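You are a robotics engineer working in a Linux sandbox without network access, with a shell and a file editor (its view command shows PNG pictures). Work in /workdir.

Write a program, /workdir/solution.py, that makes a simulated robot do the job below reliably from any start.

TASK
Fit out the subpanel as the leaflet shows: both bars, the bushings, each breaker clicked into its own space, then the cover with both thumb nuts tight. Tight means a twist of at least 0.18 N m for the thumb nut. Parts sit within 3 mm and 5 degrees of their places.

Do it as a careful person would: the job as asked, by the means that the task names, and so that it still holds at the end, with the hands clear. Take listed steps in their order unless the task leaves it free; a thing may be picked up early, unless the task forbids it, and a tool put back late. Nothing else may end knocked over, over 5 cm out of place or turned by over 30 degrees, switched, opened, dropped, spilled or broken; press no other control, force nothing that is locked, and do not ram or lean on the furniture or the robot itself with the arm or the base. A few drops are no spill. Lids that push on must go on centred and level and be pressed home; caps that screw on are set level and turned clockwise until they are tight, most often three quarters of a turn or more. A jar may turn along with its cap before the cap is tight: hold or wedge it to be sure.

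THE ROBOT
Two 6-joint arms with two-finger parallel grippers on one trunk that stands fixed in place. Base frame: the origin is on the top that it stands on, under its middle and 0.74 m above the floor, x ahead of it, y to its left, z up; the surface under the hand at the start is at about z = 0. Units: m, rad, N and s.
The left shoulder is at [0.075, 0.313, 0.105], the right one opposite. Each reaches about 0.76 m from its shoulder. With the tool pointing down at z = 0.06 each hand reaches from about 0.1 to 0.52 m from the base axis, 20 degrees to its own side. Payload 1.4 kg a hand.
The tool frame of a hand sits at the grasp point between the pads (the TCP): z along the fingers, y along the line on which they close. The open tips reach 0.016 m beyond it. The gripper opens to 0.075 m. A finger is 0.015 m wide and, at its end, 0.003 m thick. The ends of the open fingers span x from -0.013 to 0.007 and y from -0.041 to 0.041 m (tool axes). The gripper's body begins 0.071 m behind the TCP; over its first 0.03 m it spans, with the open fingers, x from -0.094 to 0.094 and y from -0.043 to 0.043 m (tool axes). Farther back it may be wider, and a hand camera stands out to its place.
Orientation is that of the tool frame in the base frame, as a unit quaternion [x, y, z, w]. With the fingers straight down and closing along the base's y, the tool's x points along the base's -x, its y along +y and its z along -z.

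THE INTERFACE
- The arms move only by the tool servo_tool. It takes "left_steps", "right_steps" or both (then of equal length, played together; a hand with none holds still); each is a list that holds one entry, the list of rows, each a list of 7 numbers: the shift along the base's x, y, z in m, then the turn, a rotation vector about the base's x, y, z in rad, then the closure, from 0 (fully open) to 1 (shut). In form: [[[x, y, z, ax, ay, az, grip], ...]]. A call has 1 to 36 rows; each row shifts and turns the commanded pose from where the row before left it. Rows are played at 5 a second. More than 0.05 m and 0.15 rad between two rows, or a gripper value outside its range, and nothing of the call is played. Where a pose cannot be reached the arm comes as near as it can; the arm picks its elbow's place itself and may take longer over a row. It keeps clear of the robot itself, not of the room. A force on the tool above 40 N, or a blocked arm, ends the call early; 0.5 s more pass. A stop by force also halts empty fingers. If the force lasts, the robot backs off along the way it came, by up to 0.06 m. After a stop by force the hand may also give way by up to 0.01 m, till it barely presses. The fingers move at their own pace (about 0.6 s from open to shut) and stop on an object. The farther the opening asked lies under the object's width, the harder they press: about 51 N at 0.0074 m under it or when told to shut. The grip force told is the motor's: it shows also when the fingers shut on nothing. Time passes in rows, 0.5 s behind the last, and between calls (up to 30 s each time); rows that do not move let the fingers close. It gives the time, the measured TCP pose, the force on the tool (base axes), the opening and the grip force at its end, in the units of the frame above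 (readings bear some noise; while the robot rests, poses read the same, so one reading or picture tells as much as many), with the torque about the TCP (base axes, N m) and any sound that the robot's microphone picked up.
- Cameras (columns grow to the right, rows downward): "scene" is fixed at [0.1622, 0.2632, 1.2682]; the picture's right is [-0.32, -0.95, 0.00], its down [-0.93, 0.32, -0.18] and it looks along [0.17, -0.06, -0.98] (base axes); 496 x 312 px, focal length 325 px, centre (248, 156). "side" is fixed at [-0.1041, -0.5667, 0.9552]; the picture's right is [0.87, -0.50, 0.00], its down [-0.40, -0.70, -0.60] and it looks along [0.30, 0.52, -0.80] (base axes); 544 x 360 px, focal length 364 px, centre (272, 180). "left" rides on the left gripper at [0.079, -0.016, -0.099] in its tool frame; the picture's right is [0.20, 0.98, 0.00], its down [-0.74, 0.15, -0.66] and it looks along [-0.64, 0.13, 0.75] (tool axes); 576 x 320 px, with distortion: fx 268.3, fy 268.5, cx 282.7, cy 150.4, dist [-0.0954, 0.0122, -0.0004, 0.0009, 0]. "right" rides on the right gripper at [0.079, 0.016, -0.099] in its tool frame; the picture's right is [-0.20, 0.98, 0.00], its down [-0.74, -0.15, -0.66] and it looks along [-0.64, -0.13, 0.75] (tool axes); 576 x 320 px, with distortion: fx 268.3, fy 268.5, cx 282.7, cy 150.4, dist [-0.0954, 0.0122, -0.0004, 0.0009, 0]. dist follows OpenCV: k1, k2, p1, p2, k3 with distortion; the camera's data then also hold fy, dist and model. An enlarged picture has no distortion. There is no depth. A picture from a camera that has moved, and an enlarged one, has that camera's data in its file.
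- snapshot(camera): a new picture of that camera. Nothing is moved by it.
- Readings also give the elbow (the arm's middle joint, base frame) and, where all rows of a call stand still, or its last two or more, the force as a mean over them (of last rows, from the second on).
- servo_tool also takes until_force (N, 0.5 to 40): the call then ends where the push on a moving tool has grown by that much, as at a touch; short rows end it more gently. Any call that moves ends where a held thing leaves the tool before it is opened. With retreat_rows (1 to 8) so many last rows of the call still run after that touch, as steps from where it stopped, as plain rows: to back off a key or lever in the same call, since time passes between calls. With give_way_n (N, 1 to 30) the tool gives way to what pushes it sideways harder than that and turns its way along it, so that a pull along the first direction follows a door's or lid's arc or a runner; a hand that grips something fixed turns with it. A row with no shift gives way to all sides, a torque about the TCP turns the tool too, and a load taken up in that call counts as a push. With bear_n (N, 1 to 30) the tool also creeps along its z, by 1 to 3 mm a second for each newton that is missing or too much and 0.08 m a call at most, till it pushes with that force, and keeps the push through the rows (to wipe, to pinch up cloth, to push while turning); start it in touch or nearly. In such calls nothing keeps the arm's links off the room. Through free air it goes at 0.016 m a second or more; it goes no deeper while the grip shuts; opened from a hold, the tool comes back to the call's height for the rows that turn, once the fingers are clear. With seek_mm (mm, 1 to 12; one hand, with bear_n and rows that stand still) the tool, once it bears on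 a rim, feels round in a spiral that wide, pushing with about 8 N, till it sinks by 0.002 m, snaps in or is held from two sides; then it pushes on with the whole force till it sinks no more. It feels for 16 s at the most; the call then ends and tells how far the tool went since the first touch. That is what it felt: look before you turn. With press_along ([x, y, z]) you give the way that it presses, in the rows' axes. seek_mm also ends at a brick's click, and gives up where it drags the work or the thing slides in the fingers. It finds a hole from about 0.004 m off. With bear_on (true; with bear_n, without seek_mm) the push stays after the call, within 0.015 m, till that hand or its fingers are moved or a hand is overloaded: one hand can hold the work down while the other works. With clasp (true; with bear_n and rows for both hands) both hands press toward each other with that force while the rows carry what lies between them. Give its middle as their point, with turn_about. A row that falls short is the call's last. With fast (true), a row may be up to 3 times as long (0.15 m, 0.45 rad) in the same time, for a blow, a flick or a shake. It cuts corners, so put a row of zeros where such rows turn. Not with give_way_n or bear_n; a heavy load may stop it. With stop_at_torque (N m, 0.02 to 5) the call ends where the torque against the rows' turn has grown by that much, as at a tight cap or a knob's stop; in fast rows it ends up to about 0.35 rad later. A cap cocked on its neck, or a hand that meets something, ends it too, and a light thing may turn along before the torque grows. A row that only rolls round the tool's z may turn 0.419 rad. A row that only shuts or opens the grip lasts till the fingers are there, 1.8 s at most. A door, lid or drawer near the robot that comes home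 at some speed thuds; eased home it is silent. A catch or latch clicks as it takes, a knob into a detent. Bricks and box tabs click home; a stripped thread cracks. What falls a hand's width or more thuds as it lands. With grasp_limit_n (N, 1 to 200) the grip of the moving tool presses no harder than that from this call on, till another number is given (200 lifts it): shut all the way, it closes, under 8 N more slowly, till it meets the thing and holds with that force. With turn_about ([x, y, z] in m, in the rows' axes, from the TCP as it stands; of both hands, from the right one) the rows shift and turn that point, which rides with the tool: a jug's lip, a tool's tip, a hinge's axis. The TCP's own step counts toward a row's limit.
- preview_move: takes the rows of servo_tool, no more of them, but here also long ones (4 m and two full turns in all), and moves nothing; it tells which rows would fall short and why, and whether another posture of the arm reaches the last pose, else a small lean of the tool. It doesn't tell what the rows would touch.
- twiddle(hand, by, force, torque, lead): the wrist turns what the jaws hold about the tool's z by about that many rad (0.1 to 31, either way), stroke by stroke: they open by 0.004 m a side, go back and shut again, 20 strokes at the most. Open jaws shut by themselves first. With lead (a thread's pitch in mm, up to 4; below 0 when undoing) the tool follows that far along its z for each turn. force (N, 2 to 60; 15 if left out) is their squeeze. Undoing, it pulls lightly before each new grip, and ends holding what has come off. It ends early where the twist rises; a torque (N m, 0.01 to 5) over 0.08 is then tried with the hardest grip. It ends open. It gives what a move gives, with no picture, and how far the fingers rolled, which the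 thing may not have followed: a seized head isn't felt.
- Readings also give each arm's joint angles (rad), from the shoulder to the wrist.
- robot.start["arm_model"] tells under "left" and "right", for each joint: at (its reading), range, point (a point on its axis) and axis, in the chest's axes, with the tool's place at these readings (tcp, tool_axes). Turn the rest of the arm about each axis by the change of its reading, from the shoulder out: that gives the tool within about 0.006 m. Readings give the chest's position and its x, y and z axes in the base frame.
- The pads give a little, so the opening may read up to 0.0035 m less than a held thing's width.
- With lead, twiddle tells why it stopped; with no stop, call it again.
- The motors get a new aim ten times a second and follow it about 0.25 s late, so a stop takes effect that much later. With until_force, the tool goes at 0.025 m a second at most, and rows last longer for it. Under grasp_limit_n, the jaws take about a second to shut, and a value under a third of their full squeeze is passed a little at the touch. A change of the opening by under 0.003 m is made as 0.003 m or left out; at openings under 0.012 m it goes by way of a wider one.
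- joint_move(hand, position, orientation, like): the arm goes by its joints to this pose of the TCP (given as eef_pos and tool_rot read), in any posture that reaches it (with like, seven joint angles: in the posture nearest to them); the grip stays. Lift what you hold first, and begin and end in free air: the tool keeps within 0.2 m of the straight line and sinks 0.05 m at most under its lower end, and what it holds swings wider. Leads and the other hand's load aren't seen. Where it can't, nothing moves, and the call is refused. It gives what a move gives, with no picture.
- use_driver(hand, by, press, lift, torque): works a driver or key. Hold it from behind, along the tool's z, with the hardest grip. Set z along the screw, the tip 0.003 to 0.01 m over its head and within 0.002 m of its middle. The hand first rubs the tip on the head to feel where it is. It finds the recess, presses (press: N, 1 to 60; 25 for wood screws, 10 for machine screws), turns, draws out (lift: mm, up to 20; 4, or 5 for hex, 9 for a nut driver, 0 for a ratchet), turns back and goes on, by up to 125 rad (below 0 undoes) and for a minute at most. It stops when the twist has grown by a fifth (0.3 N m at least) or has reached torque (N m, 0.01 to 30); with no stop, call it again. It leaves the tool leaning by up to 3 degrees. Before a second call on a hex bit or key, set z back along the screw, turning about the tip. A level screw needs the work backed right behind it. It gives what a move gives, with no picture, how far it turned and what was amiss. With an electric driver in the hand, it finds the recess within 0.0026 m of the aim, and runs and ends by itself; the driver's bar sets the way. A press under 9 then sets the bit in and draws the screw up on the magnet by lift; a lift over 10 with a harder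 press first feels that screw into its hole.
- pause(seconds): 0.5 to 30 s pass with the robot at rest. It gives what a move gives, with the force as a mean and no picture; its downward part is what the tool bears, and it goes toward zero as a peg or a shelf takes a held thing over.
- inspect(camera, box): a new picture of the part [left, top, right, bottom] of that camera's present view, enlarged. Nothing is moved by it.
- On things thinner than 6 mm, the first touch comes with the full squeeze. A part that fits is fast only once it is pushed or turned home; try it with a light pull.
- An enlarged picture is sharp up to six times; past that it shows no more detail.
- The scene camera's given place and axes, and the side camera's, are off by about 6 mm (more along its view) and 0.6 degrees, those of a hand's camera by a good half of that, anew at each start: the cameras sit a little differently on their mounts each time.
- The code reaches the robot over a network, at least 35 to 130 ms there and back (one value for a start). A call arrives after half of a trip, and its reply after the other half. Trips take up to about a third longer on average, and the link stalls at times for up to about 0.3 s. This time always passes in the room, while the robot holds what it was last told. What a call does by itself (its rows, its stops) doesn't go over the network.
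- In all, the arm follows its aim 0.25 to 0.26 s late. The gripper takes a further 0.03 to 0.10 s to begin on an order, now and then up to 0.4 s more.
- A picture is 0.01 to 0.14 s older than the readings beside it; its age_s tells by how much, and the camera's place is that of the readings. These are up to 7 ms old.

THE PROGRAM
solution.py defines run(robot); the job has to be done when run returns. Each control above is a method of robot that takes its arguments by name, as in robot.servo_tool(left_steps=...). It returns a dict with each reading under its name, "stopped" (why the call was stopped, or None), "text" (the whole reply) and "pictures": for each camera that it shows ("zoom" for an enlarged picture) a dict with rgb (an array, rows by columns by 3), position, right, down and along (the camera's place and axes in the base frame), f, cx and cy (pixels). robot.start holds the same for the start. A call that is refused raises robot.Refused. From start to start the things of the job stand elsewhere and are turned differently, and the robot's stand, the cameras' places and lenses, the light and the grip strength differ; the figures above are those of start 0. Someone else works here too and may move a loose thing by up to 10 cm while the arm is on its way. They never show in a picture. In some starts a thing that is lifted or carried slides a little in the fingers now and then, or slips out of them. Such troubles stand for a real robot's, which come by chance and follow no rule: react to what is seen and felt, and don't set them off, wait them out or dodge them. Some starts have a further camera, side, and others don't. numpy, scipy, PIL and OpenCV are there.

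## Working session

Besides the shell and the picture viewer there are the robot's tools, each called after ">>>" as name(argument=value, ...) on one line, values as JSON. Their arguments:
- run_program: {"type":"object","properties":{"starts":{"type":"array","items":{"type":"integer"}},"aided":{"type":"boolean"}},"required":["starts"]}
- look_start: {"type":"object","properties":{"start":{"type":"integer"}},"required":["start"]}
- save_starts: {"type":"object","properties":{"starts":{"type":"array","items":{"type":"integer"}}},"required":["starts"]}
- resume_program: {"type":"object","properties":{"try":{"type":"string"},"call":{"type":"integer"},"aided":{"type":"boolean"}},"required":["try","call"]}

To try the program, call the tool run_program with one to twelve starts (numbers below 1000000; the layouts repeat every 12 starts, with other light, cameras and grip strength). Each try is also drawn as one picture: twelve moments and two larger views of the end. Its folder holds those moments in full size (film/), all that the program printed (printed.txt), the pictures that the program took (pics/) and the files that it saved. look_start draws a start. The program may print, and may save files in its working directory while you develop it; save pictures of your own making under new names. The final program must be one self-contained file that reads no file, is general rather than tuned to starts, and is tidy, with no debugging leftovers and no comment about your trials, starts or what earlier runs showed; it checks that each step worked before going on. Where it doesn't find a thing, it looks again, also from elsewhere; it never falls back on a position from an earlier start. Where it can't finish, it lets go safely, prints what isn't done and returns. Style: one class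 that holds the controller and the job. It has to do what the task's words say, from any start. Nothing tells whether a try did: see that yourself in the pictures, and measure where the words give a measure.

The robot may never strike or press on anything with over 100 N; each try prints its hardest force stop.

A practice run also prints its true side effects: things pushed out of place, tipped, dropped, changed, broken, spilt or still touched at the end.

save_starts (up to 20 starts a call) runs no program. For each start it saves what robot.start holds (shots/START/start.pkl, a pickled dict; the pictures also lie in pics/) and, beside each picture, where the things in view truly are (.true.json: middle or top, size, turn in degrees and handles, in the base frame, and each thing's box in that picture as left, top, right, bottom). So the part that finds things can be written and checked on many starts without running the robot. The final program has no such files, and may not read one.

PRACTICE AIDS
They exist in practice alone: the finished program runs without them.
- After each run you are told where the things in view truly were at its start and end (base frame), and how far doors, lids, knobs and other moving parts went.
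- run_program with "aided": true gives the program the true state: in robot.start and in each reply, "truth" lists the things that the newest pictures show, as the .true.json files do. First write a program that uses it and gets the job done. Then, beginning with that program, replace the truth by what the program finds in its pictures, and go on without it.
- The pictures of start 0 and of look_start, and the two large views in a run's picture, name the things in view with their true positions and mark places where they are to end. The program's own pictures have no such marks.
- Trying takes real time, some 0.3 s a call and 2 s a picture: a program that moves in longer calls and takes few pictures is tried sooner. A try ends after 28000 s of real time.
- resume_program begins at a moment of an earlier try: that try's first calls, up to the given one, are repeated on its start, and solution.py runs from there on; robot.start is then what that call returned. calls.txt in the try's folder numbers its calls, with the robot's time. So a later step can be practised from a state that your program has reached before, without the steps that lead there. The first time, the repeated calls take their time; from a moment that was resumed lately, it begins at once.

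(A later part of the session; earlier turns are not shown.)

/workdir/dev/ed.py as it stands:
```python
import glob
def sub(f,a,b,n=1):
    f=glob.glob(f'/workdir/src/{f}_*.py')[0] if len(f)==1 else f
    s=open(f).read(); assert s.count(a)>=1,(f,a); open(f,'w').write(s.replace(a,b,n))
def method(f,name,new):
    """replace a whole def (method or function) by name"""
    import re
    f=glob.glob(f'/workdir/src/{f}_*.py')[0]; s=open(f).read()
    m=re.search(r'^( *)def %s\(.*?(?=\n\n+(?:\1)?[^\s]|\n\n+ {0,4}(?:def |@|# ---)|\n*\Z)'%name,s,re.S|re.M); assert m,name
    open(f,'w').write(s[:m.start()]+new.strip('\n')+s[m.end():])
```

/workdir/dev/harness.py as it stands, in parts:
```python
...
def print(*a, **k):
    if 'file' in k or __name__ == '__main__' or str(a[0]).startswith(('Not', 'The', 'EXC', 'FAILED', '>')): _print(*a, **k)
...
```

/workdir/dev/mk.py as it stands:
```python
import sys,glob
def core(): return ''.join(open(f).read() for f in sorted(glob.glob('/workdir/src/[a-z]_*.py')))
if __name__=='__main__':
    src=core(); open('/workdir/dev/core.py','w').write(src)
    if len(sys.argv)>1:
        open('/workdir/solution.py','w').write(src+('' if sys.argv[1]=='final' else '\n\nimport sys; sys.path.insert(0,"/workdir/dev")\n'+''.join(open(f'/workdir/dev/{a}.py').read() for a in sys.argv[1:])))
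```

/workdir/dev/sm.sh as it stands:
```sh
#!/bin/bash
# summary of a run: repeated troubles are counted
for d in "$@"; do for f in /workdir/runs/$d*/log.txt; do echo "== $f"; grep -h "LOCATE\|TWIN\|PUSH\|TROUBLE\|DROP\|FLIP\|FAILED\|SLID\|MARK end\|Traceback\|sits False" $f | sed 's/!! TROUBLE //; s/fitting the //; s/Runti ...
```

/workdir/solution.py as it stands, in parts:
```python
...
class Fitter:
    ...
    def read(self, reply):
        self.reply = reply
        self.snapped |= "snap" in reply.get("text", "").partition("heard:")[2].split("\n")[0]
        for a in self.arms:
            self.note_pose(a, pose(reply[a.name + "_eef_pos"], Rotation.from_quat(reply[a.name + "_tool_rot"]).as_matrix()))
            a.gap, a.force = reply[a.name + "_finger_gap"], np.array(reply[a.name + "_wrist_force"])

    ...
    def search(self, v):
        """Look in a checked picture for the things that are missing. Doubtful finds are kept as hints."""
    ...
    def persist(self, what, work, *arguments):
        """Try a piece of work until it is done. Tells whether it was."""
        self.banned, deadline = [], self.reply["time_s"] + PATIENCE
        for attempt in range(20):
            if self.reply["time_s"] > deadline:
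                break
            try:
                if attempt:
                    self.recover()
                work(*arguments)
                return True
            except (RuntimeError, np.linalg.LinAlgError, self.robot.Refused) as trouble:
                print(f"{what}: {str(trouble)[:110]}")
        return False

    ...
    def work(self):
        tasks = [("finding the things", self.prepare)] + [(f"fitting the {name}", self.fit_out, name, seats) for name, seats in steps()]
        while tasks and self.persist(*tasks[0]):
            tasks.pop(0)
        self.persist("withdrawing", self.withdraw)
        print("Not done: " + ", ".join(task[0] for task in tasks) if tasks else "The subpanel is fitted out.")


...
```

>>> run_program(starts=[349,350,351,353,354,358], aided=true)

```text
start 349: the program ran to its end; ended at 1563 s after 1069 calls; force stops 0; side effects: none; picture: runs/061_start349/film.png
truly, at the start (base frame, m): neutral bar middle [0.44, 0.288, 0.008], turned -57.0 degrees; ground bar middle [0.613, 0.47, 0.008], turned 139.0 degrees; cable bushing middle [0.473, 0.183, 0.013], turned 142.0 degrees; cable bushing middle [0.522, -0.051, 0.013], turned 61.0 degrees; cable bushing middle [0.425, 0.155, 0.013], turned -93.0 degrees; subpanel cover middle [0.29, 0.522, 0.019], turned 163.0 degrees; orange double breaker middle [0.315, -0.186, 0.025], turned -23.0 degrees; yellow breaker middle [0.236, -0.352, 0.012], turned -157.0 degrees; white breaker middle [0.44, -0.26, 0.012], turned 21.0 degrees; blue breaker middle [0.131, 0.015, 0.012], turned 39.0 degrees; yellow breaker middle [0.337, -0.294, 0.012], turned 96.0 degrees; yellow breaker middle [0.145, -0.108, 0.012], turned -101.0 degrees; white breaker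 middle [0.472, 0.064, 0.012], turned 53.0 degrees; thumb nut middle [0.339, -0.101, 0.008], turned 121.0 degrees; thumb nut middle [0.467, -0.026, 0.008], turned 122.0 degrees; cable staple carton middle [0.67, -0.35, 0.035], turned -99.0 degrees
truly, at the end (base frame, m): neutral bar middle [0.244, 0.208, 0.034], turned -90.0 degrees; ground bar middle [0.244, 0.091, 0.034], turned 90.0 degrees; cable bushing middle [0.202, 0.22, 0.049], turned 90.0 degrees; cable bushing middle [0.201, 0.15, 0.049], turned 90.0 degrees; cable bushing middle [0.201, 0.08, 0.049], turned -90.0 degrees; subpanel cover middle [0.295, 0.149, 0.073], turned -90.0 degrees; orange double breaker middle [0.321, 0.226, 0.047], turned -90.0 degrees; yellow breaker middle [0.321, 0.087, 0.047], turned -90.0 degrees; white breaker middle [0.321, 0.163, 0.047], turned -90.0 degrees; blue breaker middle [0.321, 0.137, 0.047], turned -90.0 degrees; yellow breaker middle [0.321, 0.188, 0.047], turned -90.0 degrees; yellow breaker middle [0.321, 0.112, 0.047], turned -90.0 degrees; white breaker middle [0.321, 0.061, 0.047], turned -90.0 degrees; thumb nut middle [0.26, 0.276, 0.072], turned -110.0 degrees; thumb nut middle [0.26, 0.024, 0.072], turned 65.0 degrees
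The subpanel is fitted out.

start 350: the program ran to its end; ended at 1587 s after 1091 calls; force stops 0; side effects: none; picture: runs/061_start350/film.png
truly, at the start (base frame, m): neutral bar middle [0.574, -0.076, 0.008], turned 90.0 degrees; ground bar middle [0.454, -0.141, 0.008], turned 82.0 degrees; cable bushing middle [0.433, -0.017, 0.013], turned 13.0 degrees; cable bushing middle [0.461, 0.051, 0.013], turned 51.0 degrees; cable bushing middle [0.411, -0.304, 0.013], turned 63.0 degrees; subpanel cover middle [0.285, 0.045, 0.023], turned -90.0 degrees; orange double breaker middle [0.44, -0.727, 0.025], turned 85.0 degrees; yellow breaker middle [0.254, -0.728, 0.012], turned -168.0 degrees; white breaker middle [0.156, -0.631, 0.012], turned -7.0 degrees; blue breaker middle [0.088, -0.795, 0.012], turned 29.0 degrees; yellow breaker middle [0.421, -0.581, 0.012], turned 178.0 degrees; yellow breaker middle [0.417, -0.447, 0.012], turned 137.0 degrees; white breaker middle [0.316, -0.561, 0.012], turned -104.0 degrees; thumb nut middle [0.202, -0.523, 0.008], turned 73.0 degrees; thumb nut middle [0.311, -0.484, 0.008], turned -76.0 degrees
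truly, at the end (base frame, m): neutral bar middle [0.194, -0.242, 0.034], turned -90.0 degrees; ground bar middle [0.195, -0.357, 0.034], turned -90.0 degrees; cable bushing middle [0.151, -0.3, 0.049], turned 90.0 degrees; cable bushing middle [0.151, -0.37, 0.049], turned 90.0 degrees; cable bushing middle [0.151, -0.23, 0.049], turned 90.0 degrees; subpanel cover middle [0.246, -0.3, 0.073], turned -90.0 degrees; orange double breaker middle [0.271, -0.224, 0.047], turned -90.0 degrees; yellow breaker middle [0.271, -0.338, 0.047], turned -90.0 degrees; white breaker middle [0.271, -0.287, 0.047], turned -90.0 degrees; blue breaker middle [0.271, -0.313, 0.047], turned -90.0 degrees; yellow breaker middle [0.271, -0.363, 0.047], turned -90.0 degrees; yellow breaker middle [0.271, -0.262, 0.047], turned -90.0 degrees; white breaker middle [0.271, -0.389, 0.047], turned -90.0 degrees; thumb nut middle [0.21, -0.174, 0.072], turned -112.0 degrees; thumb nut middle [0.21, -0.426, 0.072], turned -47.0 degrees
The subpanel is fitted out.

start 351: the program ran to its end; ended at 1604 s after 1070 calls; force stops 0; side effects: none; picture: runs/061_start351/film.png
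truly, at the start (base frame, m): neutral bar middle [0.534, 0.368, 0.008], turned 103.0 degrees; ground bar middle [0.537, 0.525, 0.008], turned 130.0 degrees; cable bushing middle [0.317, 0.323, 0.013], turned -128.0 degrees; cable bushing middle [0.455, 0.23, 0.013], turned 176.0 degrees; cable bushing middle [0.519, 0.181, 0.013], turned -113.0 degrees; subpanel cover middle [0.295, 0.536, 0.023], turned -134.0 degrees; orange double breaker middle [0.355, -0.218, 0.025], turned 88.0 degrees; yellow breaker middle [0.129, 0.07, 0.012], turned -168.0 degrees; white breaker middle [0.428, 0.035, 0.012], turned 55.0 degrees; blue breaker middle [0.46, -0.089, 0.012], turned 91.0 degrees; yellow breaker middle [0.214, -0.349, 0.012], turned 161.0 degrees; yellow breaker middle [0.429, 0.138, 0.012], turned -124.0 degrees; white breaker middle [0.125, -0.105, 0.012], turned 156.0 degrees; thumb nut middle [0.452, -0.219, 0.008], turned 157.0 degrees; thumb nut middle [0.284, -0.087, 0.008], turned -52.0 degrees; cable staple carton middle [0.67, -0.35, 0.035], turned -99.0 degrees
truly, at the end (base frame, m): neutral bar middle [0.244, 0.207, 0.034], turned -90.0 degrees; ground bar middle [0.244, 0.093, 0.034], turned 90.0 degrees; cable bushing middle [0.202, 0.08, 0.049], turned 90.0 degrees; cable bushing middle [0.201, 0.22, 0.049], turned 90.0 degrees; cable bushing middle [0.202, 0.15, 0.049], turned -90.0 degrees; subpanel cover middle [0.295, 0.148, 0.073], turned -90.0 degrees; orange double breaker middle [0.321, 0.226, 0.047], turned -90.0 degrees; yellow breaker middle [0.321, 0.112, 0.047], turned -90.0 degrees; white breaker middle [0.321, 0.061, 0.047], turned -90.0 degrees; blue breaker middle [0.321, 0.137, 0.047], turned -90.0 degrees; yellow breaker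 middle [0.321, 0.188, 0.047], turned -90.0 degrees; yellow breaker middle [0.321, 0.087, 0.047], turned -90.0 degrees; white breaker middle [0.321, 0.163, 0.047], turned -90.0 degrees; thumb nut middle [0.26, 0.024, 0.072], turned -171.0 degrees; thumb nut middle [0.26, 0.276, 0.072], turned 85.0 degrees
The subpanel is fitted out.

start 353: the program ran to its end; ended at 1480 s after 1118 calls; force stops 0; side effects: none; picture: runs/061_start353/film.png
truly, at the start (base frame, m): neutral bar middle [0.458, -0.16, 0.008], turned 118.0 degrees; ground bar middle [0.551, 0.065, 0.008], turned -98.0 degrees; cable bushing middle [0.444, -0.245, 0.013], turned 2.0 degrees; cable bushing middle [0.479, -0.084, 0.013], turned -41.0 degrees; cable bushing middle [0.301, -0.517, 0.013], turned -69.0 degrees; subpanel cover middle [0.407, 0.174, 0.023], turned -35.0 degrees; orange double breaker middle [0.381, -0.548, 0.025], turned -175.0 degrees; yellow breaker middle [0.482, -0.331, 0.012], turned 105.0 degrees; white breaker middle [0.503, -0.779, 0.012], turned 31.0 degrees; blue breaker middle [0.261, -0.627, 0.012], turned 36.0 degrees; yellow breaker middle [0.181, -0.86, 0.012], turned 178.0 degrees; yellow breaker middle [0.37, -0.705, 0.012], turned 163.0 degrees; white breaker middle [0.138, -0.706, 0.012], turned 132.0 degrees; thumb nut middle [0.259, -0.866, 0.008], turned -21.0 degrees; thumb nut middle [0.151, -0.524, 0.008], turned -63.0 degrees; leaflet middle [0.662, -0.437, 0.133], turned -94.0 degrees
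truly, at the end (base frame, m): neutral bar middle [0.245, -0.241, 0.034], turned -90.0 degrees; ground bar middle [0.245, -0.357, 0.034], turned 90.0 degrees; cable bushing middle [0.202, -0.23, 0.049], turned 90.0 degrees; cable bushing middle [0.201, -0.3, 0.049], turned 90.0 degrees; cable bushing middle [0.201, -0.37, 0.049], turned -90.0 degrees; subpanel cover middle [0.296, -0.3, 0.073], turned -90.0 degrees; orange double breaker middle [0.321, -0.224, 0.047], turned -90.0 degrees; yellow breaker middle [0.321, -0.262, 0.047], turned -90.0 degrees; white breaker middle [0.321, -0.389, 0.047], turned -90.0 degrees; blue breaker middle [0.321, -0.313, 0.047], turned -90.0 degrees; yellow breaker middle [0.321, -0.363, 0.047], turned -90.0 degrees; yellow breaker middle [0.321, -0.338, 0.047], turned -90.0 degrees; white breaker middle [0.321, -0.287, 0.047], turned -90.0 degrees; thumb nut middle [0.26, -0.426, 0.072], turned 152.0 degrees; thumb nut middle [0.26, -0.174, 0.072], turned 66.0 degrees
The subpanel is fitted out.

start 354: the program ran to its end; ended at 1588 s after 1130 calls; force stops 0; side effects: none; picture: runs/061_start354/film.png
truly, at the start (base frame, m): neutral bar middle [0.502, 0.138, 0.008], turned 57.0 degrees; ground bar middle [0.463, -0.038, 0.008], turned 64.0 degrees; cable bushing middle [0.476, -0.119, 0.013], turned 19.0 degrees; cable bushing middle [0.366, -0.263, 0.013], turned 85.0 degrees; cable bushing middle [0.226, -0.515, 0.013], turned -162.0 degrees; subpanel cover middle [0.293, 0.085, 0.023], turned -79.0 degrees; orange double breaker middle [0.417, -0.632, 0.025], turned 132.0 degrees; yellow breaker middle [0.302, -0.532, 0.012], turned 93.0 degrees; white breaker middle [0.1, -0.556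, 0.012], turned 120.0 degrees; blue breaker middle [0.175, -0.733, 0.012], turned -163.0 degrees; yellow breaker middle [0.301, -0.715, 0.012], turned -174.0 degrees; yellow breaker middle [0.441, -0.284, 0.012], turned -57.0 degrees; white breaker middle [0.425, -0.464, 0.012], turned 102.0 degrees; thumb nut middle [0.495, -0.644, 0.008], turned -115.0 degrees; thumb nut middle [0.404, -0.751, 0.008], turned 138.0 degrees
truly, at the end (base frame, m): neutral bar middle [0.195, -0.243, 0.034], turned -90.0 degrees; ground bar middle [0.194, -0.358, 0.034], turned -91.0 degrees; cable bushing middle [0.151, -0.37, 0.049], turned -90.0 degrees; cable bushing middle [0.151, -0.3, 0.049], turned 90.0 degrees; cable bushing middle [0.152, -0.23, 0.049], turned 90.0 degrees; subpanel cover middle [0.246, -0.3, 0.073], turned -90.0 degrees; orange double breaker middle [0.271, -0.224, 0.047], turned -90.0 degrees; yellow breaker middle [0.271, -0.338, 0.047], turned -90.0 degrees; white breaker middle [0.271, -0.287, 0.047], turned -90.0 degrees; blue breaker middle [0.271, -0.313, 0.047], turned -90.0 degrees; yellow breaker middle [0.271, -0.363, 0.047], turned -90.0 degrees; yellow breaker middle [0.271, -0.262, 0.047], turned -90.0 degrees; white breaker middle [0.271, -0.389, 0.047], turned -90.0 degrees; thumb nut middle [0.21, -0.174, 0.072], turned -124.0 degrees; thumb nut middle [0.21, -0.426, 0.072], turned -47.0 degrees
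The subpanel is fitted out.

start 358: the program ran to its end; ended at 1478 s after 1089 calls; force stops 0; side effects: none; picture: runs/061_start358/film.png
truly, at the start (base frame, m): neutral bar middle [0.352, 0.245, 0.008], turned 142.0 degrees; ground bar middle [0.574, -0.039, 0.008], turned -7.0 degrees; cable bushing middle [0.511, 0.014, 0.013], turned 105.0 degrees; cable bushing middle [0.42, -0.367, 0.013], turned -109.0 degrees; cable bushing middle [0.449, -0.287, 0.013], turned 121.0 degrees; subpanel cover middle [0.235, 0.011, 0.02], turned -167.0 degrees; orange double breaker middle [0.212, -0.808, 0.025], turned -131.0 degrees; yellow breaker middle [0.292, -0.503, 0.012], turned 175.0 degrees; white breaker middle [0.396, -0.644, 0.012], turned 84.0 degrees; blue breaker middle [0.296, -0.595, 0.012], turned 98.0 degrees; yellow breaker middle [0.355, -0.799, 0.012], turned -64.0 degrees; yellow breaker middle [0.117, -0.697, 0.012], turned 175.0 degrees; white breaker middle [0.099, -0.557, 0.012], turned -104.0 degrees; thumb nut middle [0.123, -0.373, 0.008], turned 149.0 degrees; thumb nut middle [0.43, -0.487, 0.008], turned 102.0 degrees
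truly, at the end (base frame, m): neutral bar middle [0.193, -0.243, 0.034], turned -90.0 degrees; ground bar middle [0.194, -0.358, 0.034], turned 90.0 degrees; cable bushing middle [0.152, -0.3, 0.049], turned 90.0 degrees; cable bushing middle [0.152, -0.23, 0.049], turned -90.0 degrees; cable bushing middle [0.152, -0.37, 0.049], turned 89.0 degrees; subpanel cover middle [0.246, -0.301, 0.073], turned -90.0 degrees; orange double breaker middle [0.271, -0.224, 0.047], turned -90.0 degrees; yellow breaker middle [0.271, -0.363, 0.047], turned -90.0 degrees; white breaker middle [0.271, -0.389, 0.047], turned -90.0 degrees; blue breaker middle [0.271, -0.313, 0.047], turned -90.0 degrees; yellow breaker middle [0.271, -0.338, 0.047], turned -90.0 degrees; yellow breaker middle [0.271, -0.262, 0.047], turned -90.0 degrees; white breaker middle [0.271, -0.287, 0.047], turned -90.0 degrees; thumb nut middle [0.21, -0.426, 0.072], turned 140.0 degrees; thumb nut middle [0.21, -0.174, 0.072], turned 89.0 degrees
The subpanel is fitted out.
```

```bash
cd /workdir/dev; cp -r ../src ../src_061; N=10 W=110 ./sm.sh 061
```

```text
== /workdir/runs/061_start349/log.txt
 210   316 bushing ('the bushing is not where it was')
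 612   857 DROP yellow breaker [286 -210 169] box [295 151] stopped in row 16 (r of 26
 612   857 yellow breaker ('the right arm was held up on its way: stopped in row 16 (right hand): the held thi
 645   899   SLID [-0.3 0.5 6.6][-12.5 -6.5 0.3]
 749  1065 DROP white breaker [199 -103 93] box [295 151] stopped in row 2 (le of 2
 749  1065 white breaker ('the left hand was held up: stopped in row 2 (left hand): the held thing left the to
1069  1563 end real 1558 cpu 125 pics 361 rss 793
== /workdir/runs/061_start350/log.txt
 257   400   FIT sits False [0.0 0.3 9.6] [-0.2 0.0 -0.1]
 257   400 PUSH
 261   409   FIT sits False [-0.1 0.2 6.3] [-0.5 -0.1 0.1]
 481   714 DROP white breaker [116 -626 47] box [238 -300] stopped in row 2 (ri of 2
 481   714 white breaker ('the right hand was held up: stopped in row 2 (right hand): the held thing left the 
 633   900 DROP yellow breaker [399 -544 102] box [238 -300] stopped in row 7 (ri of 22
 633   900 yellow breaker ('the right arm was held up on its way: stopped in row 7 (right hand): the held thin
1091  1587 end real 1659 cpu 194 pics 394 rss 793
== /workdir/runs/061_start351/log.txt
 283   415 DROP orange breaker [310 -244 145] box [294 149] stopped in row 8 (ri of 32
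 283   415 orange breaker ('the right arm was held up on its way: stopped in row 8 (right hand): the held thin
 470   698 blue breaker ('the blue breaker is not where it was')
 548   817 DROP yellow breaker [130 51 120] box [295 149] stopped in row 6 (le of 15
 548   817 yellow breaker ('the left arm was held up on its way: stopped in row 6 (left hand): the held thing 
 582   878 yellow breaker ('the left arm finds no clear way')
 607   921 yellow breaker ('the right arm was held up on its way: None')
1070  1604 end real 1682 cpu 222 pics 380 rss 793
== /workdir/runs/061_start353/log.txt
 572   747 DROP yellow breaker [370 -688 52] box [295 -299] stopped in row 1 (ri of 20
 572   747 yellow breaker ('the right arm was held up on its way: stopped in row 1 (right hand): the held thin
 594   777 DROP yellow breaker [286 -625 173] box [295 -299] stopped in row 14 (r of 25
 594   777 yellow breaker ('the right arm was held up on its way: stopped in row 14 (right hand): the held thi
 657   844 DROP yellow breaker [168 -813 103] box [295 -299] stopped in row 6 (ri of 16
 657   844 yellow breaker ('the right arm was held up on its way: stopped in row 6 (right hand): the held thin
1118  1480 end real 1555 cpu 161 pics 376 rss 793
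== /workdir/runs/061_start354/log.txt
1130  1588 end real 1626 cpu 180 pics 405 rss 793
== /workdir/runs/061_start358/log.txt
  61   124   FLIP white breaker
 484   686 white breaker ('the white breaker is not where it was')
 497   698 white breaker ('the right arm finds no clear way')
1089  1478 end real 1557 cpu 177 pics 391 rss 793
```

```bash
cd /workdir; sed -n '1,95p;195,326p' src/f_sense.py
```

```text
# ---------------------------------------------------------------- the controller and the job

BREAKERS = ["orange", "yellow", "white", "blue", "yellow", "yellow", "white"]
STOCK = {"box": 1, "leaflet": 1, "cover": 1, "carton": 1, **{c + " breaker": BREAKERS.count(c) for c in BREAKERS},
         "bushing": 3, "ground bar": 1, "neutral bar": 1, "nut": 2}
SEARCHES = [["box"], ["cover"], ["carton"], [name for name in STOCK if "breaker" in name],
            ["bushing"], ["ground bar"], ["neutral bar"], ["nut"]]
BYSTANDERS = {"leaflet": 10 * MM, "carton": 8 * MM}
TIPS, DIRECTIONS = (0, 12, -12, 24, -24), rz(np.arange(0, 360, 15))[:, :3, 0]
LIFT, HOVER, STROKE, CELL = 0.022, 0.045, 0.022, 0.004
TABLE_CORNER, TABLE_CELLS = np.array([-0.15, -1.05]), (240, 525)


class Fitter:
    """Holds what is known of the arms, the cameras and the things in one Kalman filter, and does the job.

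    A step that goes wrong raises RuntimeError; the job then looks round and tries it anew.
    """

    def __init__(self, robot):
        start = robot.start
        self.robot, self.things, self.box, self.banned, self.hints = robot, [], None, [], []
        self.busy, self.troubled, self.snapped, self.backdrop, self.rng = False, False, False, None, np.random.default_rng(0)
        self.x, self.P = np.zeros(0), np.zeros((0, 0))
        self.slats, self.to_slats = np.zeros(TABLE_CELLS, np.uint8), np.ones(TABLE_CELLS)
        self.arms = [NS(name=hand, plate=pose(np.add(start["chest position"], start["arm_model"][hand]["point"][0]) * [1, 1, 0]),
                        slot=self.allot(ARM_GUESS, ARM_DOUBT), q=None, held=None, opening=OPEN, astray=False) for hand in HANDS]
        for a in self.arms:
            self.anchor(a)
        self.scene = NS(name="scene", slot=self.allot(np.zeros(6), spread(5, 5, 10, 0.6, 0.6, 0.6)))
        self.read(start)
        for source in [self.scene, *self.arms]:
            v = view(start["pictures"][source.name])
            source.size, source.f, source.c = np.array(v.blind.shape[::-1]), v.f, v.c
            source.lens = v.T if source is self.scene else inv(source.read) @ v.T

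    # ------------------------------------------------------------ what is known

    def allot(self, mean, doubt):
        slot = slice(len(self.x), len(self.x) + len(mean))
        self.x, self.P = np.r_[self.x, mean], np.pad(self.P, (0, len(mean)))
        self.P[slot, slot] = doubt
        return slot

    def fade(self, slot, keep, doubt):
        """Keep only a share of what is known of some numbers, and add doubt."""
        self.x[slot] *= keep
        self.P[slot] *= keep
        self.P[:, slot] *= keep
        self.P[slot, slot] += doubt

    def learn(self, H, off, doubt):
        """Take in a measurement that is off by so much from what was expected, give or take a covariance."""
        gain = self.P @ H.T @ inv(doubt)
        self.x += gain @ off
        self.P -= gain @ H @ self.P
        self.P = (self.P + self.P.T) / 2
        for t in self.things:
            t.T = about(apply(t.T, t.kind.shape.centre), self.x[t.slot]) @ t.T
            self.x[t.slot] = 0
        for a in self.arms:
            a.base = a.plate @ twist(self.x[a.slot][BASE])

    def anchor(self, a):
        """Take in that the readings are right to some millimetres over the table in front of an arm."""
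        for ahead in (0.19, 0.39):
            read, H = a.plate @ pose([ahead, 0, 0.03]) @ DOWN, np.zeros((3, len(self.x)))
            q = inverse(a.plate, read)[0]
            H[:, a.slot] = rates(lambda learnt: true_tool(a.plate, q, learnt)[:3, 3], self.x[a.slot])
            self.learn(H, (read - true_tool(a.plate, q, self.x[a.slot]))[:3, 3], H @ self.P @ H.T + (4 * MM) ** 2 * np.eye(3))

    def read(self, reply):
        self.reply = reply
        self.snapped |= "snap" in reply.get("text", "").partition("heard:")[2].split("\n")[0]
        for a in self.arms:
            self.note_pose(a, pose(reply[a.name + "_eef_pos"], Rotation.from_quat(reply[a.name + "_tool_rot"]).as_matrix()))
            a.gap, a.force = reply[a.name + "_finger_gap"], np.array(reply[a.name + "_wrist_force"])

    def note_pose(self, a, read):
        q = inverse(a.plate, read)[0]
        keep = 1 if a.q is None else np.exp(-norm(q - a.q) / 0.8)
        self.fade(slice(a.slot.start + LOCAL.start, a.slot.start + LOCAL.stop), keep, (1 - keep ** 2) * LOCAL_SPREAD)
        a.read, a.q = read, q

    def posture(self, a):
        """The angles at which the joints truly stand."""
        return a.q + bend(a.plate, a.q, self.x[a.slot])

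    @staticmethod
    def skeleton(a, q):
        """The frames of an arm's links; what was learnt about its base only holds from the forearm on."""
        return links(a.plate, q)[:3] + links(a.base, q)[3:]

        if v.odds is not None and thing.flat and thing is not self.box:
            found.verdict = verdict = judge(v, k, found.T, others)
            found.seen = True if plausible(verdict, -0.4) else False if verdict.shown > 0.6 else None
            if found.seen and verdict.score < CERTAIN and verdict.shown > 0.6:
                found.seen = judge(v, k, polish(v, k, found.T, 12, 12).T, others).score < verdict.score + 0.25
        if found.seen and k.cap and thing.parent is not self.box:
            thing.votes = min(thing.votes + toggle_vote(v, k.shape, found.T, others), 1.2)
            if thing.votes < 0:
                thing.T, thing.votes = thing.T @ rz(180), 1 - thing.votes
                return self.observe(v, thing)
        if found.seen:
            noise = inv(found.info + inv(spread(*[300] * 6)))
            off = (np.eye(6) + noise @ inv(4 * doubt)) @ apart(k.shape, found.T, place)
            noise = noise * (1 + found.count / 150) + spread(*[0.15] * 6)
            found.surprise = off @ np.linalg.solve(doubt + noise, off)
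            self.learn(H, off, (doubt + noise) * max(1, found.surprise / 20))
            v.T = self.eye(v.source)
        return found

    def tell_from_twins(self, v, thing):
        """See in a close picture whether a small part is turned over in a way that hardly shows. Tells whether it is."""
        k, place, H, others = thing.kind, self.place_of(thing), self.sensitivity(v, thing), self.covering(v, thing)
        if k.cap or k.name == "cover":
            return False
        doubt = H @ self.P @ H.T + spread(0.5, 0.5, 0.5, 0.6, 0.6, 0.6)
        found = track(v, k, place, doubt, others)
        twins = [settled(k, found.T @ twin) if thing.flat else found.T @ twin for twin in k.twins]
        scores = np.array([f.count * (f.match - 0.4) for f in (track(v, k, T, doubt, others) for T in twins)])
        least = max(found.count * (found.match - 0.32), 10)
        if k.family == "bar":
            scores += [300 * marks_vote(v, found.T @ twin, others) for twin in k.twins]
            least += 300 * marks_vote(v, found.T, others) + 150
        if scores.max() < least:
            return False
        thing.T = thing.T @ inv(found.T) @ twins[scores.argmax()]
        return True

    def check(self, v, first=()):
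        """Go over the things that a picture should show well. Those that it doesn't show count as lost."""
        read_colours(v)
        for thing in [self.box] * (self.box is not None) + list(first) + [t for t in self.loose() if t not in first]:
            centre = apply(thing.T, thing.kind.shape.centre)
            large = v.f * thing.kind.size / norm(centre - v.T[:3, 3]) > (12 if v.source is self.scene else 20)
            if large and (thing.flat or not thing.lost) and thing.kind.name not in BYSTANDERS and apply(inv(v.T), centre)[2] > 0.03:
                seen = self.observe(v, thing).seen
                if seen:
                    thing.lost = False
                elif seen is not None and thing is not self.box:
                    self.lose(thing)

    def missing(self, name):
        return STOCK[name] - sum(t.kind.name == name and not t.lost for t in self.things)

    def search(self, v):
        """Look in a checked picture for the things that are missing. Doubtful finds are kept as hints."""
        rest = NS(**{**vars(v), "blind": v.blind.copy(), "odds": v.odds.copy(), "strokes": {}})
        close, doubtful = v.source is not self.scene, []
        for found in find_leaflet(v) if self.missing("leaflet") and not close else ():
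            self.adopt(v, found)
        for thing in self.things:
            if not thing.lost:
                blot(rest, [apply(self.place_of(thing), solid) for solid in thing.kind.shape.solids],
                     12 if thing.kind.name == "leaflet" else 2)
        for names in SEARCHES:
            kinds, rest.T = [KINDS[name] for name in names if self.missing(name)], v.T
            if kinds:
                certain, others = find(rest, kinds, sum(map(self.missing, names)), self.troubled,
                                       CERTAIN_NEAR if close or kinds[0].size >= 0.1 else CERTAIN)
                doubtful += others
                for found in certain:
                    if self.missing(found.kind.name) and self.on_table(found.kind, found.T):
                        self.adopt(v, found)
        hints = self.hints + [NS(kind=f.kind, T=f.T, score=f.score + 0.2 * close, close=close, visited=close)
                              for f in doubtful if self.missing(f.kind.name) and plausible(judge(rest, f.kind, f.T))]
        self.hints = []
        for hint in sorted(hints, key=lambda h: (not h.visited, -h.score)):
            if self.missing(hint.kind.name) and all(h.kind is not hint.kind or distance(h.T, hint.T)[0] > 0.04 for h in self.hints):
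                self.hints.append(hint)
        if not close:
            self.map_slats(rest)

    def adopt(self, v, found):
        """Take note of a loose thing that was found."""
        k, flat = found.kind, self.on_table(found.kind, found.T)
        lost = sorted((t for t in self.things if t.lost and t.kind is k), key=lambda t: distance(t.T, found.T)[0])
        self.things = [t for t in self.things if t not in lost[:1]]
        thing = NS(slot=self.allot(np.zeros(6), lying_spread(k, 15, 7) if flat else spread(*[2.5] * 6)), kind=k, parent=None,
                   lost=False, flat=flat, votes=0.0, T=settled(k, found.T) if flat and k.name != "cover" else found.T)
        self.things.append(thing)
        if k.name == "box":
            self.box = thing
        if v is not None and k.name not in BYSTANDERS:
            self.observe(v, thing)
        return thing

    def silhouettes(self, v):
        """The pixels of a scene picture that show the robot or a small loose thing."""
        mask = v.blind.copy()
        for thing in [t for t in self.loose() if not t.lost and t.kind.size < 0.1]:
            paint(mask, v, apply(thing.T, thing.kind.shape.corners))
        return cv2.dilate(mask, np.ones((9, 9), np.uint8)) > 0

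    def note_backdrop(self, v):
        """Keep how the room looks from above without the small loose things."""
        self.backdrop = np.where(self.silhouettes(v)[..., None], np.nan if self.backdrop is None else self.backdrop, v.grey)

    def novelties(self, v, k, near):
        """How clearly each pixel of a scene picture shows something new, and the patches that could be a thing lost near a point."""
        change = v.grey - self.backdrop
        change = norm(change - np.nanmedian(change[::4, ::4], axis=(0, 1)), axis=2)
        novel = np.nan_to_num(np.clip(change / np.nanmedian(change[::4, ::4]) / 3 - 1, 0, 1), nan=0.6) * (v.odds[-1] > 0) * ~self.silhouettes(v)
        mask = cv2.morphologyEx((novel > 0.7).astype(np.uint8), cv2.MORPH_OPEN, np.ones((2, 2), np.uint8))
        count, labels = cv2.connectedComponents(cv2.dilate(mask, np.ones((9, 9), np.uint8)))
        areas = np.bincount(labels[mask > 0], minlength=count) / (k.shape.area.sum() / 4 * (v.f / v.T[2, 3]) ** 2)
        ranked = []
        for i in np.flatnonzero(areas > 0.08):
            patch = np.argwhere((labels == i) & (mask > 0))[:, ::-1]
            place = on_level(v, patch.mean(0), 0.0)
            if -0.15 < place[0] < 0.85:
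                ranked.append((abs(np.log(areas[i])) + norm(place - near) / 0.15, patch))
        return novel, [patch for _, patch in sorted(ranked, key=lambda pair: pair[0])]

    def map_slats(self, v):
        """Note where the cover's wooden stand lies, or may lie hidden under it."""
        for cover in [t for t in self.loose() if t.kind.name == "cover" and not t.lost and not self.slats.any()]:
            cells = np.stack(np.meshgrid(*map(np.arange, TABLE_CELLS), indexing="ij"), -1) * CELL + TABLE_CORNER
            points = np.dstack([cells, np.full(TABLE_CELLS, 0.008)])
            local = np.abs(apply(inv(cover.T), points))
            brown = lookup(v.odds, COLOURS.index("brown"), pixels(v, points)) > 0.3
            brown = cv2.morphologyEx(brown.astype(np.uint8), cv2.MORPH_OPEN, np.ones((2, 2), np.uint8))
            self.slats = (brown & (norm(local, axis=2) < 0.35) | (local[..., :2] < (0.097, 0.147)).all(-1)).astype(np.uint8)
            self.to_slats = cv2.distanceTransform(1 - self.slats, cv2.DIST_L2, 5) * CELL
```

```bash
cd /workdir/dev; awk '$1>=560 && $1<=615' /workdir/runs/061_start351/log.txt | grep -v "  obs \|PIC" | cut -c1-215 | head -24
```

```text
 562   848   mv r 40 [109.5 25.0 64.5] miss [1.2 -1.5 -0.9][-0.2 -0.2 -0.4] F [0 1 1] gap 57.4    
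 566   850   mv r 2 [108.0 26.8 43.4] miss [-0.2 -0.2 1.1][0.0 0.2 0.1] F [-0 -0 1] gap 57.4  {'until_force': 22}  
 567   852   mv r 2 [108.4 27.7 27.2] miss [0.2 0.8 0.9][0.1 0.2 0.1] F [1 0 1] gap 57.4  {'until_force': 20}  
 568   852   mv r 1 [106.7 27.3 20.7] miss [-1.5 0.3 0.4][0.0 0.0 0.2] F [1 -0 1] gap 57.4    
 569   853   mv r 1 [108.2 26.7 20.2] miss [-0.0 -0.3 -0.1][-0.2 0.2 0.1] F [0 0 1] gap 57.4    
 570   855   mv r 1 [107.5 26.5 19.9] miss [-0.7 -0.1 -0.3][0.3 -0.2 -0.0] F [0 2 1] gap 45.7    
 571   856   mv r 2 [108.4 24.7 46.0] miss [0.9 -1.6 -3.7][-0.5 0.0 -0.1] F [-0 -1 -2] gap 45.7    
 572   856   in hand vs grasp [-0.2 0.0 -0.4][0.8 -0.2 1.6]
 572   856 PUT [134 109 12]
 573   858   mv r 10 [111.3 67.1 67.3] miss [-0.1 -1.6 2.4][-0.5 -0.3 0.6] F [0 -1 1] gap 45.7    
 576   860   mv r 3 [111.4 68.2 38.1] miss [0.0 -0.6 0.5][-0.2 0.0 -0.3] F [0 0 -0] gap 45.7    
 577   862   mv r 5 [111.4 70.4 19.2] miss [-0.1 1.6 0.7][0.9 -0.1 -0.3] F [1 -0 4] gap 45.7  {'until_force': 10}  
 578   863   mv r 1 [112.3 71.5 19.1] miss [0.9 0.7 -0.5][0.2 0.1 -0.1] F [0 -0 2] gap 57.8    
 579   864   mv r 3 [112.6 71.8 62.2] miss [0.6 0.3 -1.9][-0.0 0.0 -0.0] F [-0 -1 -0] gap 57.8    
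 579   864 TAKE yellow breaker left axis 0  lean 30 [135 111 12]
 581   877   mv r 42 [-193.7 -643.8 232.6] miss [-1.8 1.1 -0.2][-0.1 -0.3 0.3] F [-2 -2 2] gap 57.8    
 582   878   mv l 1 [-173.7 640.8 230.0] miss [0.4 0.2 0.0][0.0 -0.1 0.2] F [-1 -0 0] gap 50.4    
 582   878 !! TROUBLE fitting the yellow breaker RuntimeError('the left arm finds no clear way')
 582   878 RECOVER
 591   878 TAKE yellow breaker right axis 0  lean 36 [135 110 12]
 592   890   mv r 1 [-193.7 -643.9 232.5] miss [0.0 -0.1 -0.1][-0.0 0.0 0.0] F [-2 -2 2] gap 49.6    
 594   900   mv r 43 [70.1 112.0 66.3] miss [0.2 1.2 1.9][-0.3 0.3 -0.0] F [-1 -0 0] gap 49.6    
 597   902   mv r 3 [69.9 108.0 41.1] miss [-0.6 -2.5 -0.2][-0.2 0.2 0.1] F [-0 3 0] gap 65.7  {'until_force': 22}  
 598   903   mv r 1 [69.8 110.4 40.9] miss [-0.6 -0.2 -0.3][0.3 -0.2 -0.2] F [0 -2 -0] gap 65.7  {'until_force': 22}  
```

```bash
cd /workdir/dev; export OMP_NUM_THREADS=1 OPENBLAS_NUM_THREADS=1; grep -l "crack" ../runs/*/log.txt | wc -l; grep -oh "heard: [a-z ]*" ../runs/06*/log.txt | sort | uniq -c; grep -n "def persist" -A16 harness.py | cut -c1-170; python3 - <<'E'
from ed import *
sub('h','''            except (RuntimeError, np.linalg.LinAlgError, self.robot.Refused) as trouble:
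                print(f"{what}: {str(trouble)[:110]}")''','''            except Exception as trouble:  # Whatever went wrong, the arms must not be left in the work.
                print(f"Setback in {what}: {str(trouble)[:110]}")''')
E
python3 mk.py final; python3 - <<'E'
import ast,re,collections
s=open('/workdir/solution.py').read(); t=ast.parse(s)
words=collections.Counter(re.findall(r'[A-Za-z_]\w*',s))
defs=[n.name for n in ast.walk(t) if isinstance(n,(ast.FunctionDef,ast.ClassDef))]+[x.id for n in t.body if isinstance(n,ast.Assign) for g in n.targets for x in ast.walk(g) if isinstance(x,ast.Name)]+[a.asname or a.name for n in t.body if isinstance(n,(ast.Import,ast.ImportFrom)) for a in n.names]
print('unused:',[d for d in defs if words[d]<2]); print('dups',[d for d,c in collections.Counter(defs).items() if c>1])
for f in ast.walk(t):
    if isinstance(f,ast.FunctionDef):
        st={n.id for n in ast.walk(f) if isinstance(n,ast.Name) and isinstance(n.ctx,ast.Store)}|{a.arg for a in f.args.args}; ld={n.id for n in ast.walk(f) if isinstance(n,ast.Name) and isinstance(n.ctx,ast.Load)}
        if st-ld-{'_'}: print(f.name,st-ld-{'_'})
print(len(s.split('\n')),'lines; longest',max(map(len,s.split('\n'))),'classes',[n.name for n in t.body if isinstance(n,ast.ClassDef)])
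print([l.strip()[:90] for l in s.split('\n') if re.search(r'\bprint\(|\bopen\(|truth|pickle|import os|TODO|trial\b|\bstart \d',l)])
E
grep -n "#" ../solution.py | grep -v "# ---" | cut -c1-170
```

```text
0
     78 heard: snap
      6 heard: snap stops so far
      6 heard: thud
18:    def persistent_id(s, o): return o.name if isinstance(o, NS) and hasattr(o, 'yaws') else None
19-class _U(pickle.Unpickler):
20:    def persistent_load(s, n): return KINDS[n]
21-class Dev(Fitter):
22-    SAVE, LIMIT, SAME = True, 2600, 9
23-    def __init__(self, robot, state=None):
24-        self.out = open('log.txt', 'w'); self.t0 = time.time(); self.shown = None; self.npic = 0; spy = Spy(robot)
25-        if state:
26-            d = _U(open(state, 'rb')).load(); spy.calls = d.pop('calls'); self.__dict__.update(d); self.robot = spy; [vars(a).setdefault('astray', False) for a in self
27-        else: super().__init__(spy)
28-    def log(self, *a):
29-        print('%4d %5.0f' % (self.robot.calls, self.reply.get('time_s', -1)), *a, file=self.out, flush=True)
30-    def mark(self, tag):
31-        self.flush(); d = {k: v for k, v in self.__dict__.items() if k not in ('out', 'robot', 'shown', 't0', 'npic', 'persist')}
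32-        d['reply'] = {k: v for k, v in self.reply.items() if k != 'pictures'}; d['calls'] = self.robot.calls
33-        _P(open('state_%d.pkl' % self.robot.calls, 'wb')).dump(d); self.log('== MARK', tag, 'real %.0f cpu %.0f pics %d rss %d' % (time.time() - self.t0, time.process_
34-    def flush(self):
35-        if self.shown is not None:
36-            n, v, marks = self.shown; self.shown = None; sc = 1 if v.source is self.scene else 1.5
--
103:    def persist(self, what, work, *args):
104-        def logged(*a):
105-            try: work(*a)
106-            except Exception as e:
107-                self.log('!! TROUBLE', what, repr(e)[:300]); seen.append(repr(e))
108-                if len(seen) >= self.SAME and len(set(seen[-self.SAME:])) == 1: raise StopIteration
109-                raise
110-        self.log('STEP', what); seen = []
111-        try: r = super().persist(what, logged, *args)
112-        except StopIteration: r = False
113-        self.mark('done ' + what if r else 'FAILED ' + what); return r
114-    def cal(self):
115-        for a in self.arms: l = self.x[a.slot]; self.log('CAL', a.name, _f(np.degrees(l[:10]), 2), _p(l[BASE]), _p(l[MOUNT]))
116-        self.log('CAL scene', _p(self.x[self.scene.slot]), 'box', _p(untwist(self.box.T)))
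117-def guarded(body, robot, state=None):
118-    F = Dev(robot, state)
119-    try: body(F)
unused: ['__init__']
dups []
2727 lines; longest 147 classes ['Fitter']
['print(f"Setback in {what}: {str(trouble)[:110]}")', 'print("Not done: " + ", ".join(task[0] for task in tasks) if tasks else "The subpanel is f']
154:# What is learnt about an arm: its joints' offsets and give, its base's error, the error that is left, the camera's seat, the load.
583:# Logarithms of brightness, red / green and blue / green against the wood: mean, then spread.
817:# The leaflet's title and drawings: from, to across the sheet, and from, to up its slope (mm).
983:# One finger, level by level: z, x from, x to, thickness (mm).
1103:# The robot's own idea of its body, which it never lets overlap: frame (0: the arm's plate), ends and radius (mm).
2336:        thing.lost = not thing.flat  # What lies askew has to be traced anew if this fails.
2658:            except Exception as trouble:  # Whatever went wrong, the arms must not be left in the work.
2671:            t.lost |= t.kind.name == "leaflet"  # It is found anew, now that the scene camera's seat is known.
```

```bash
cd /workdir/dev; sed -i 's/StopIteration/GeneratorExit/g' harness.py sab.py; cp -r ../src ../src_062; md5sum ../solution.py; cp ../solution.py ../final_062.py
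```

```text
62de67e133b0a8cfa849c0717f0e6885  ../solution.py
```

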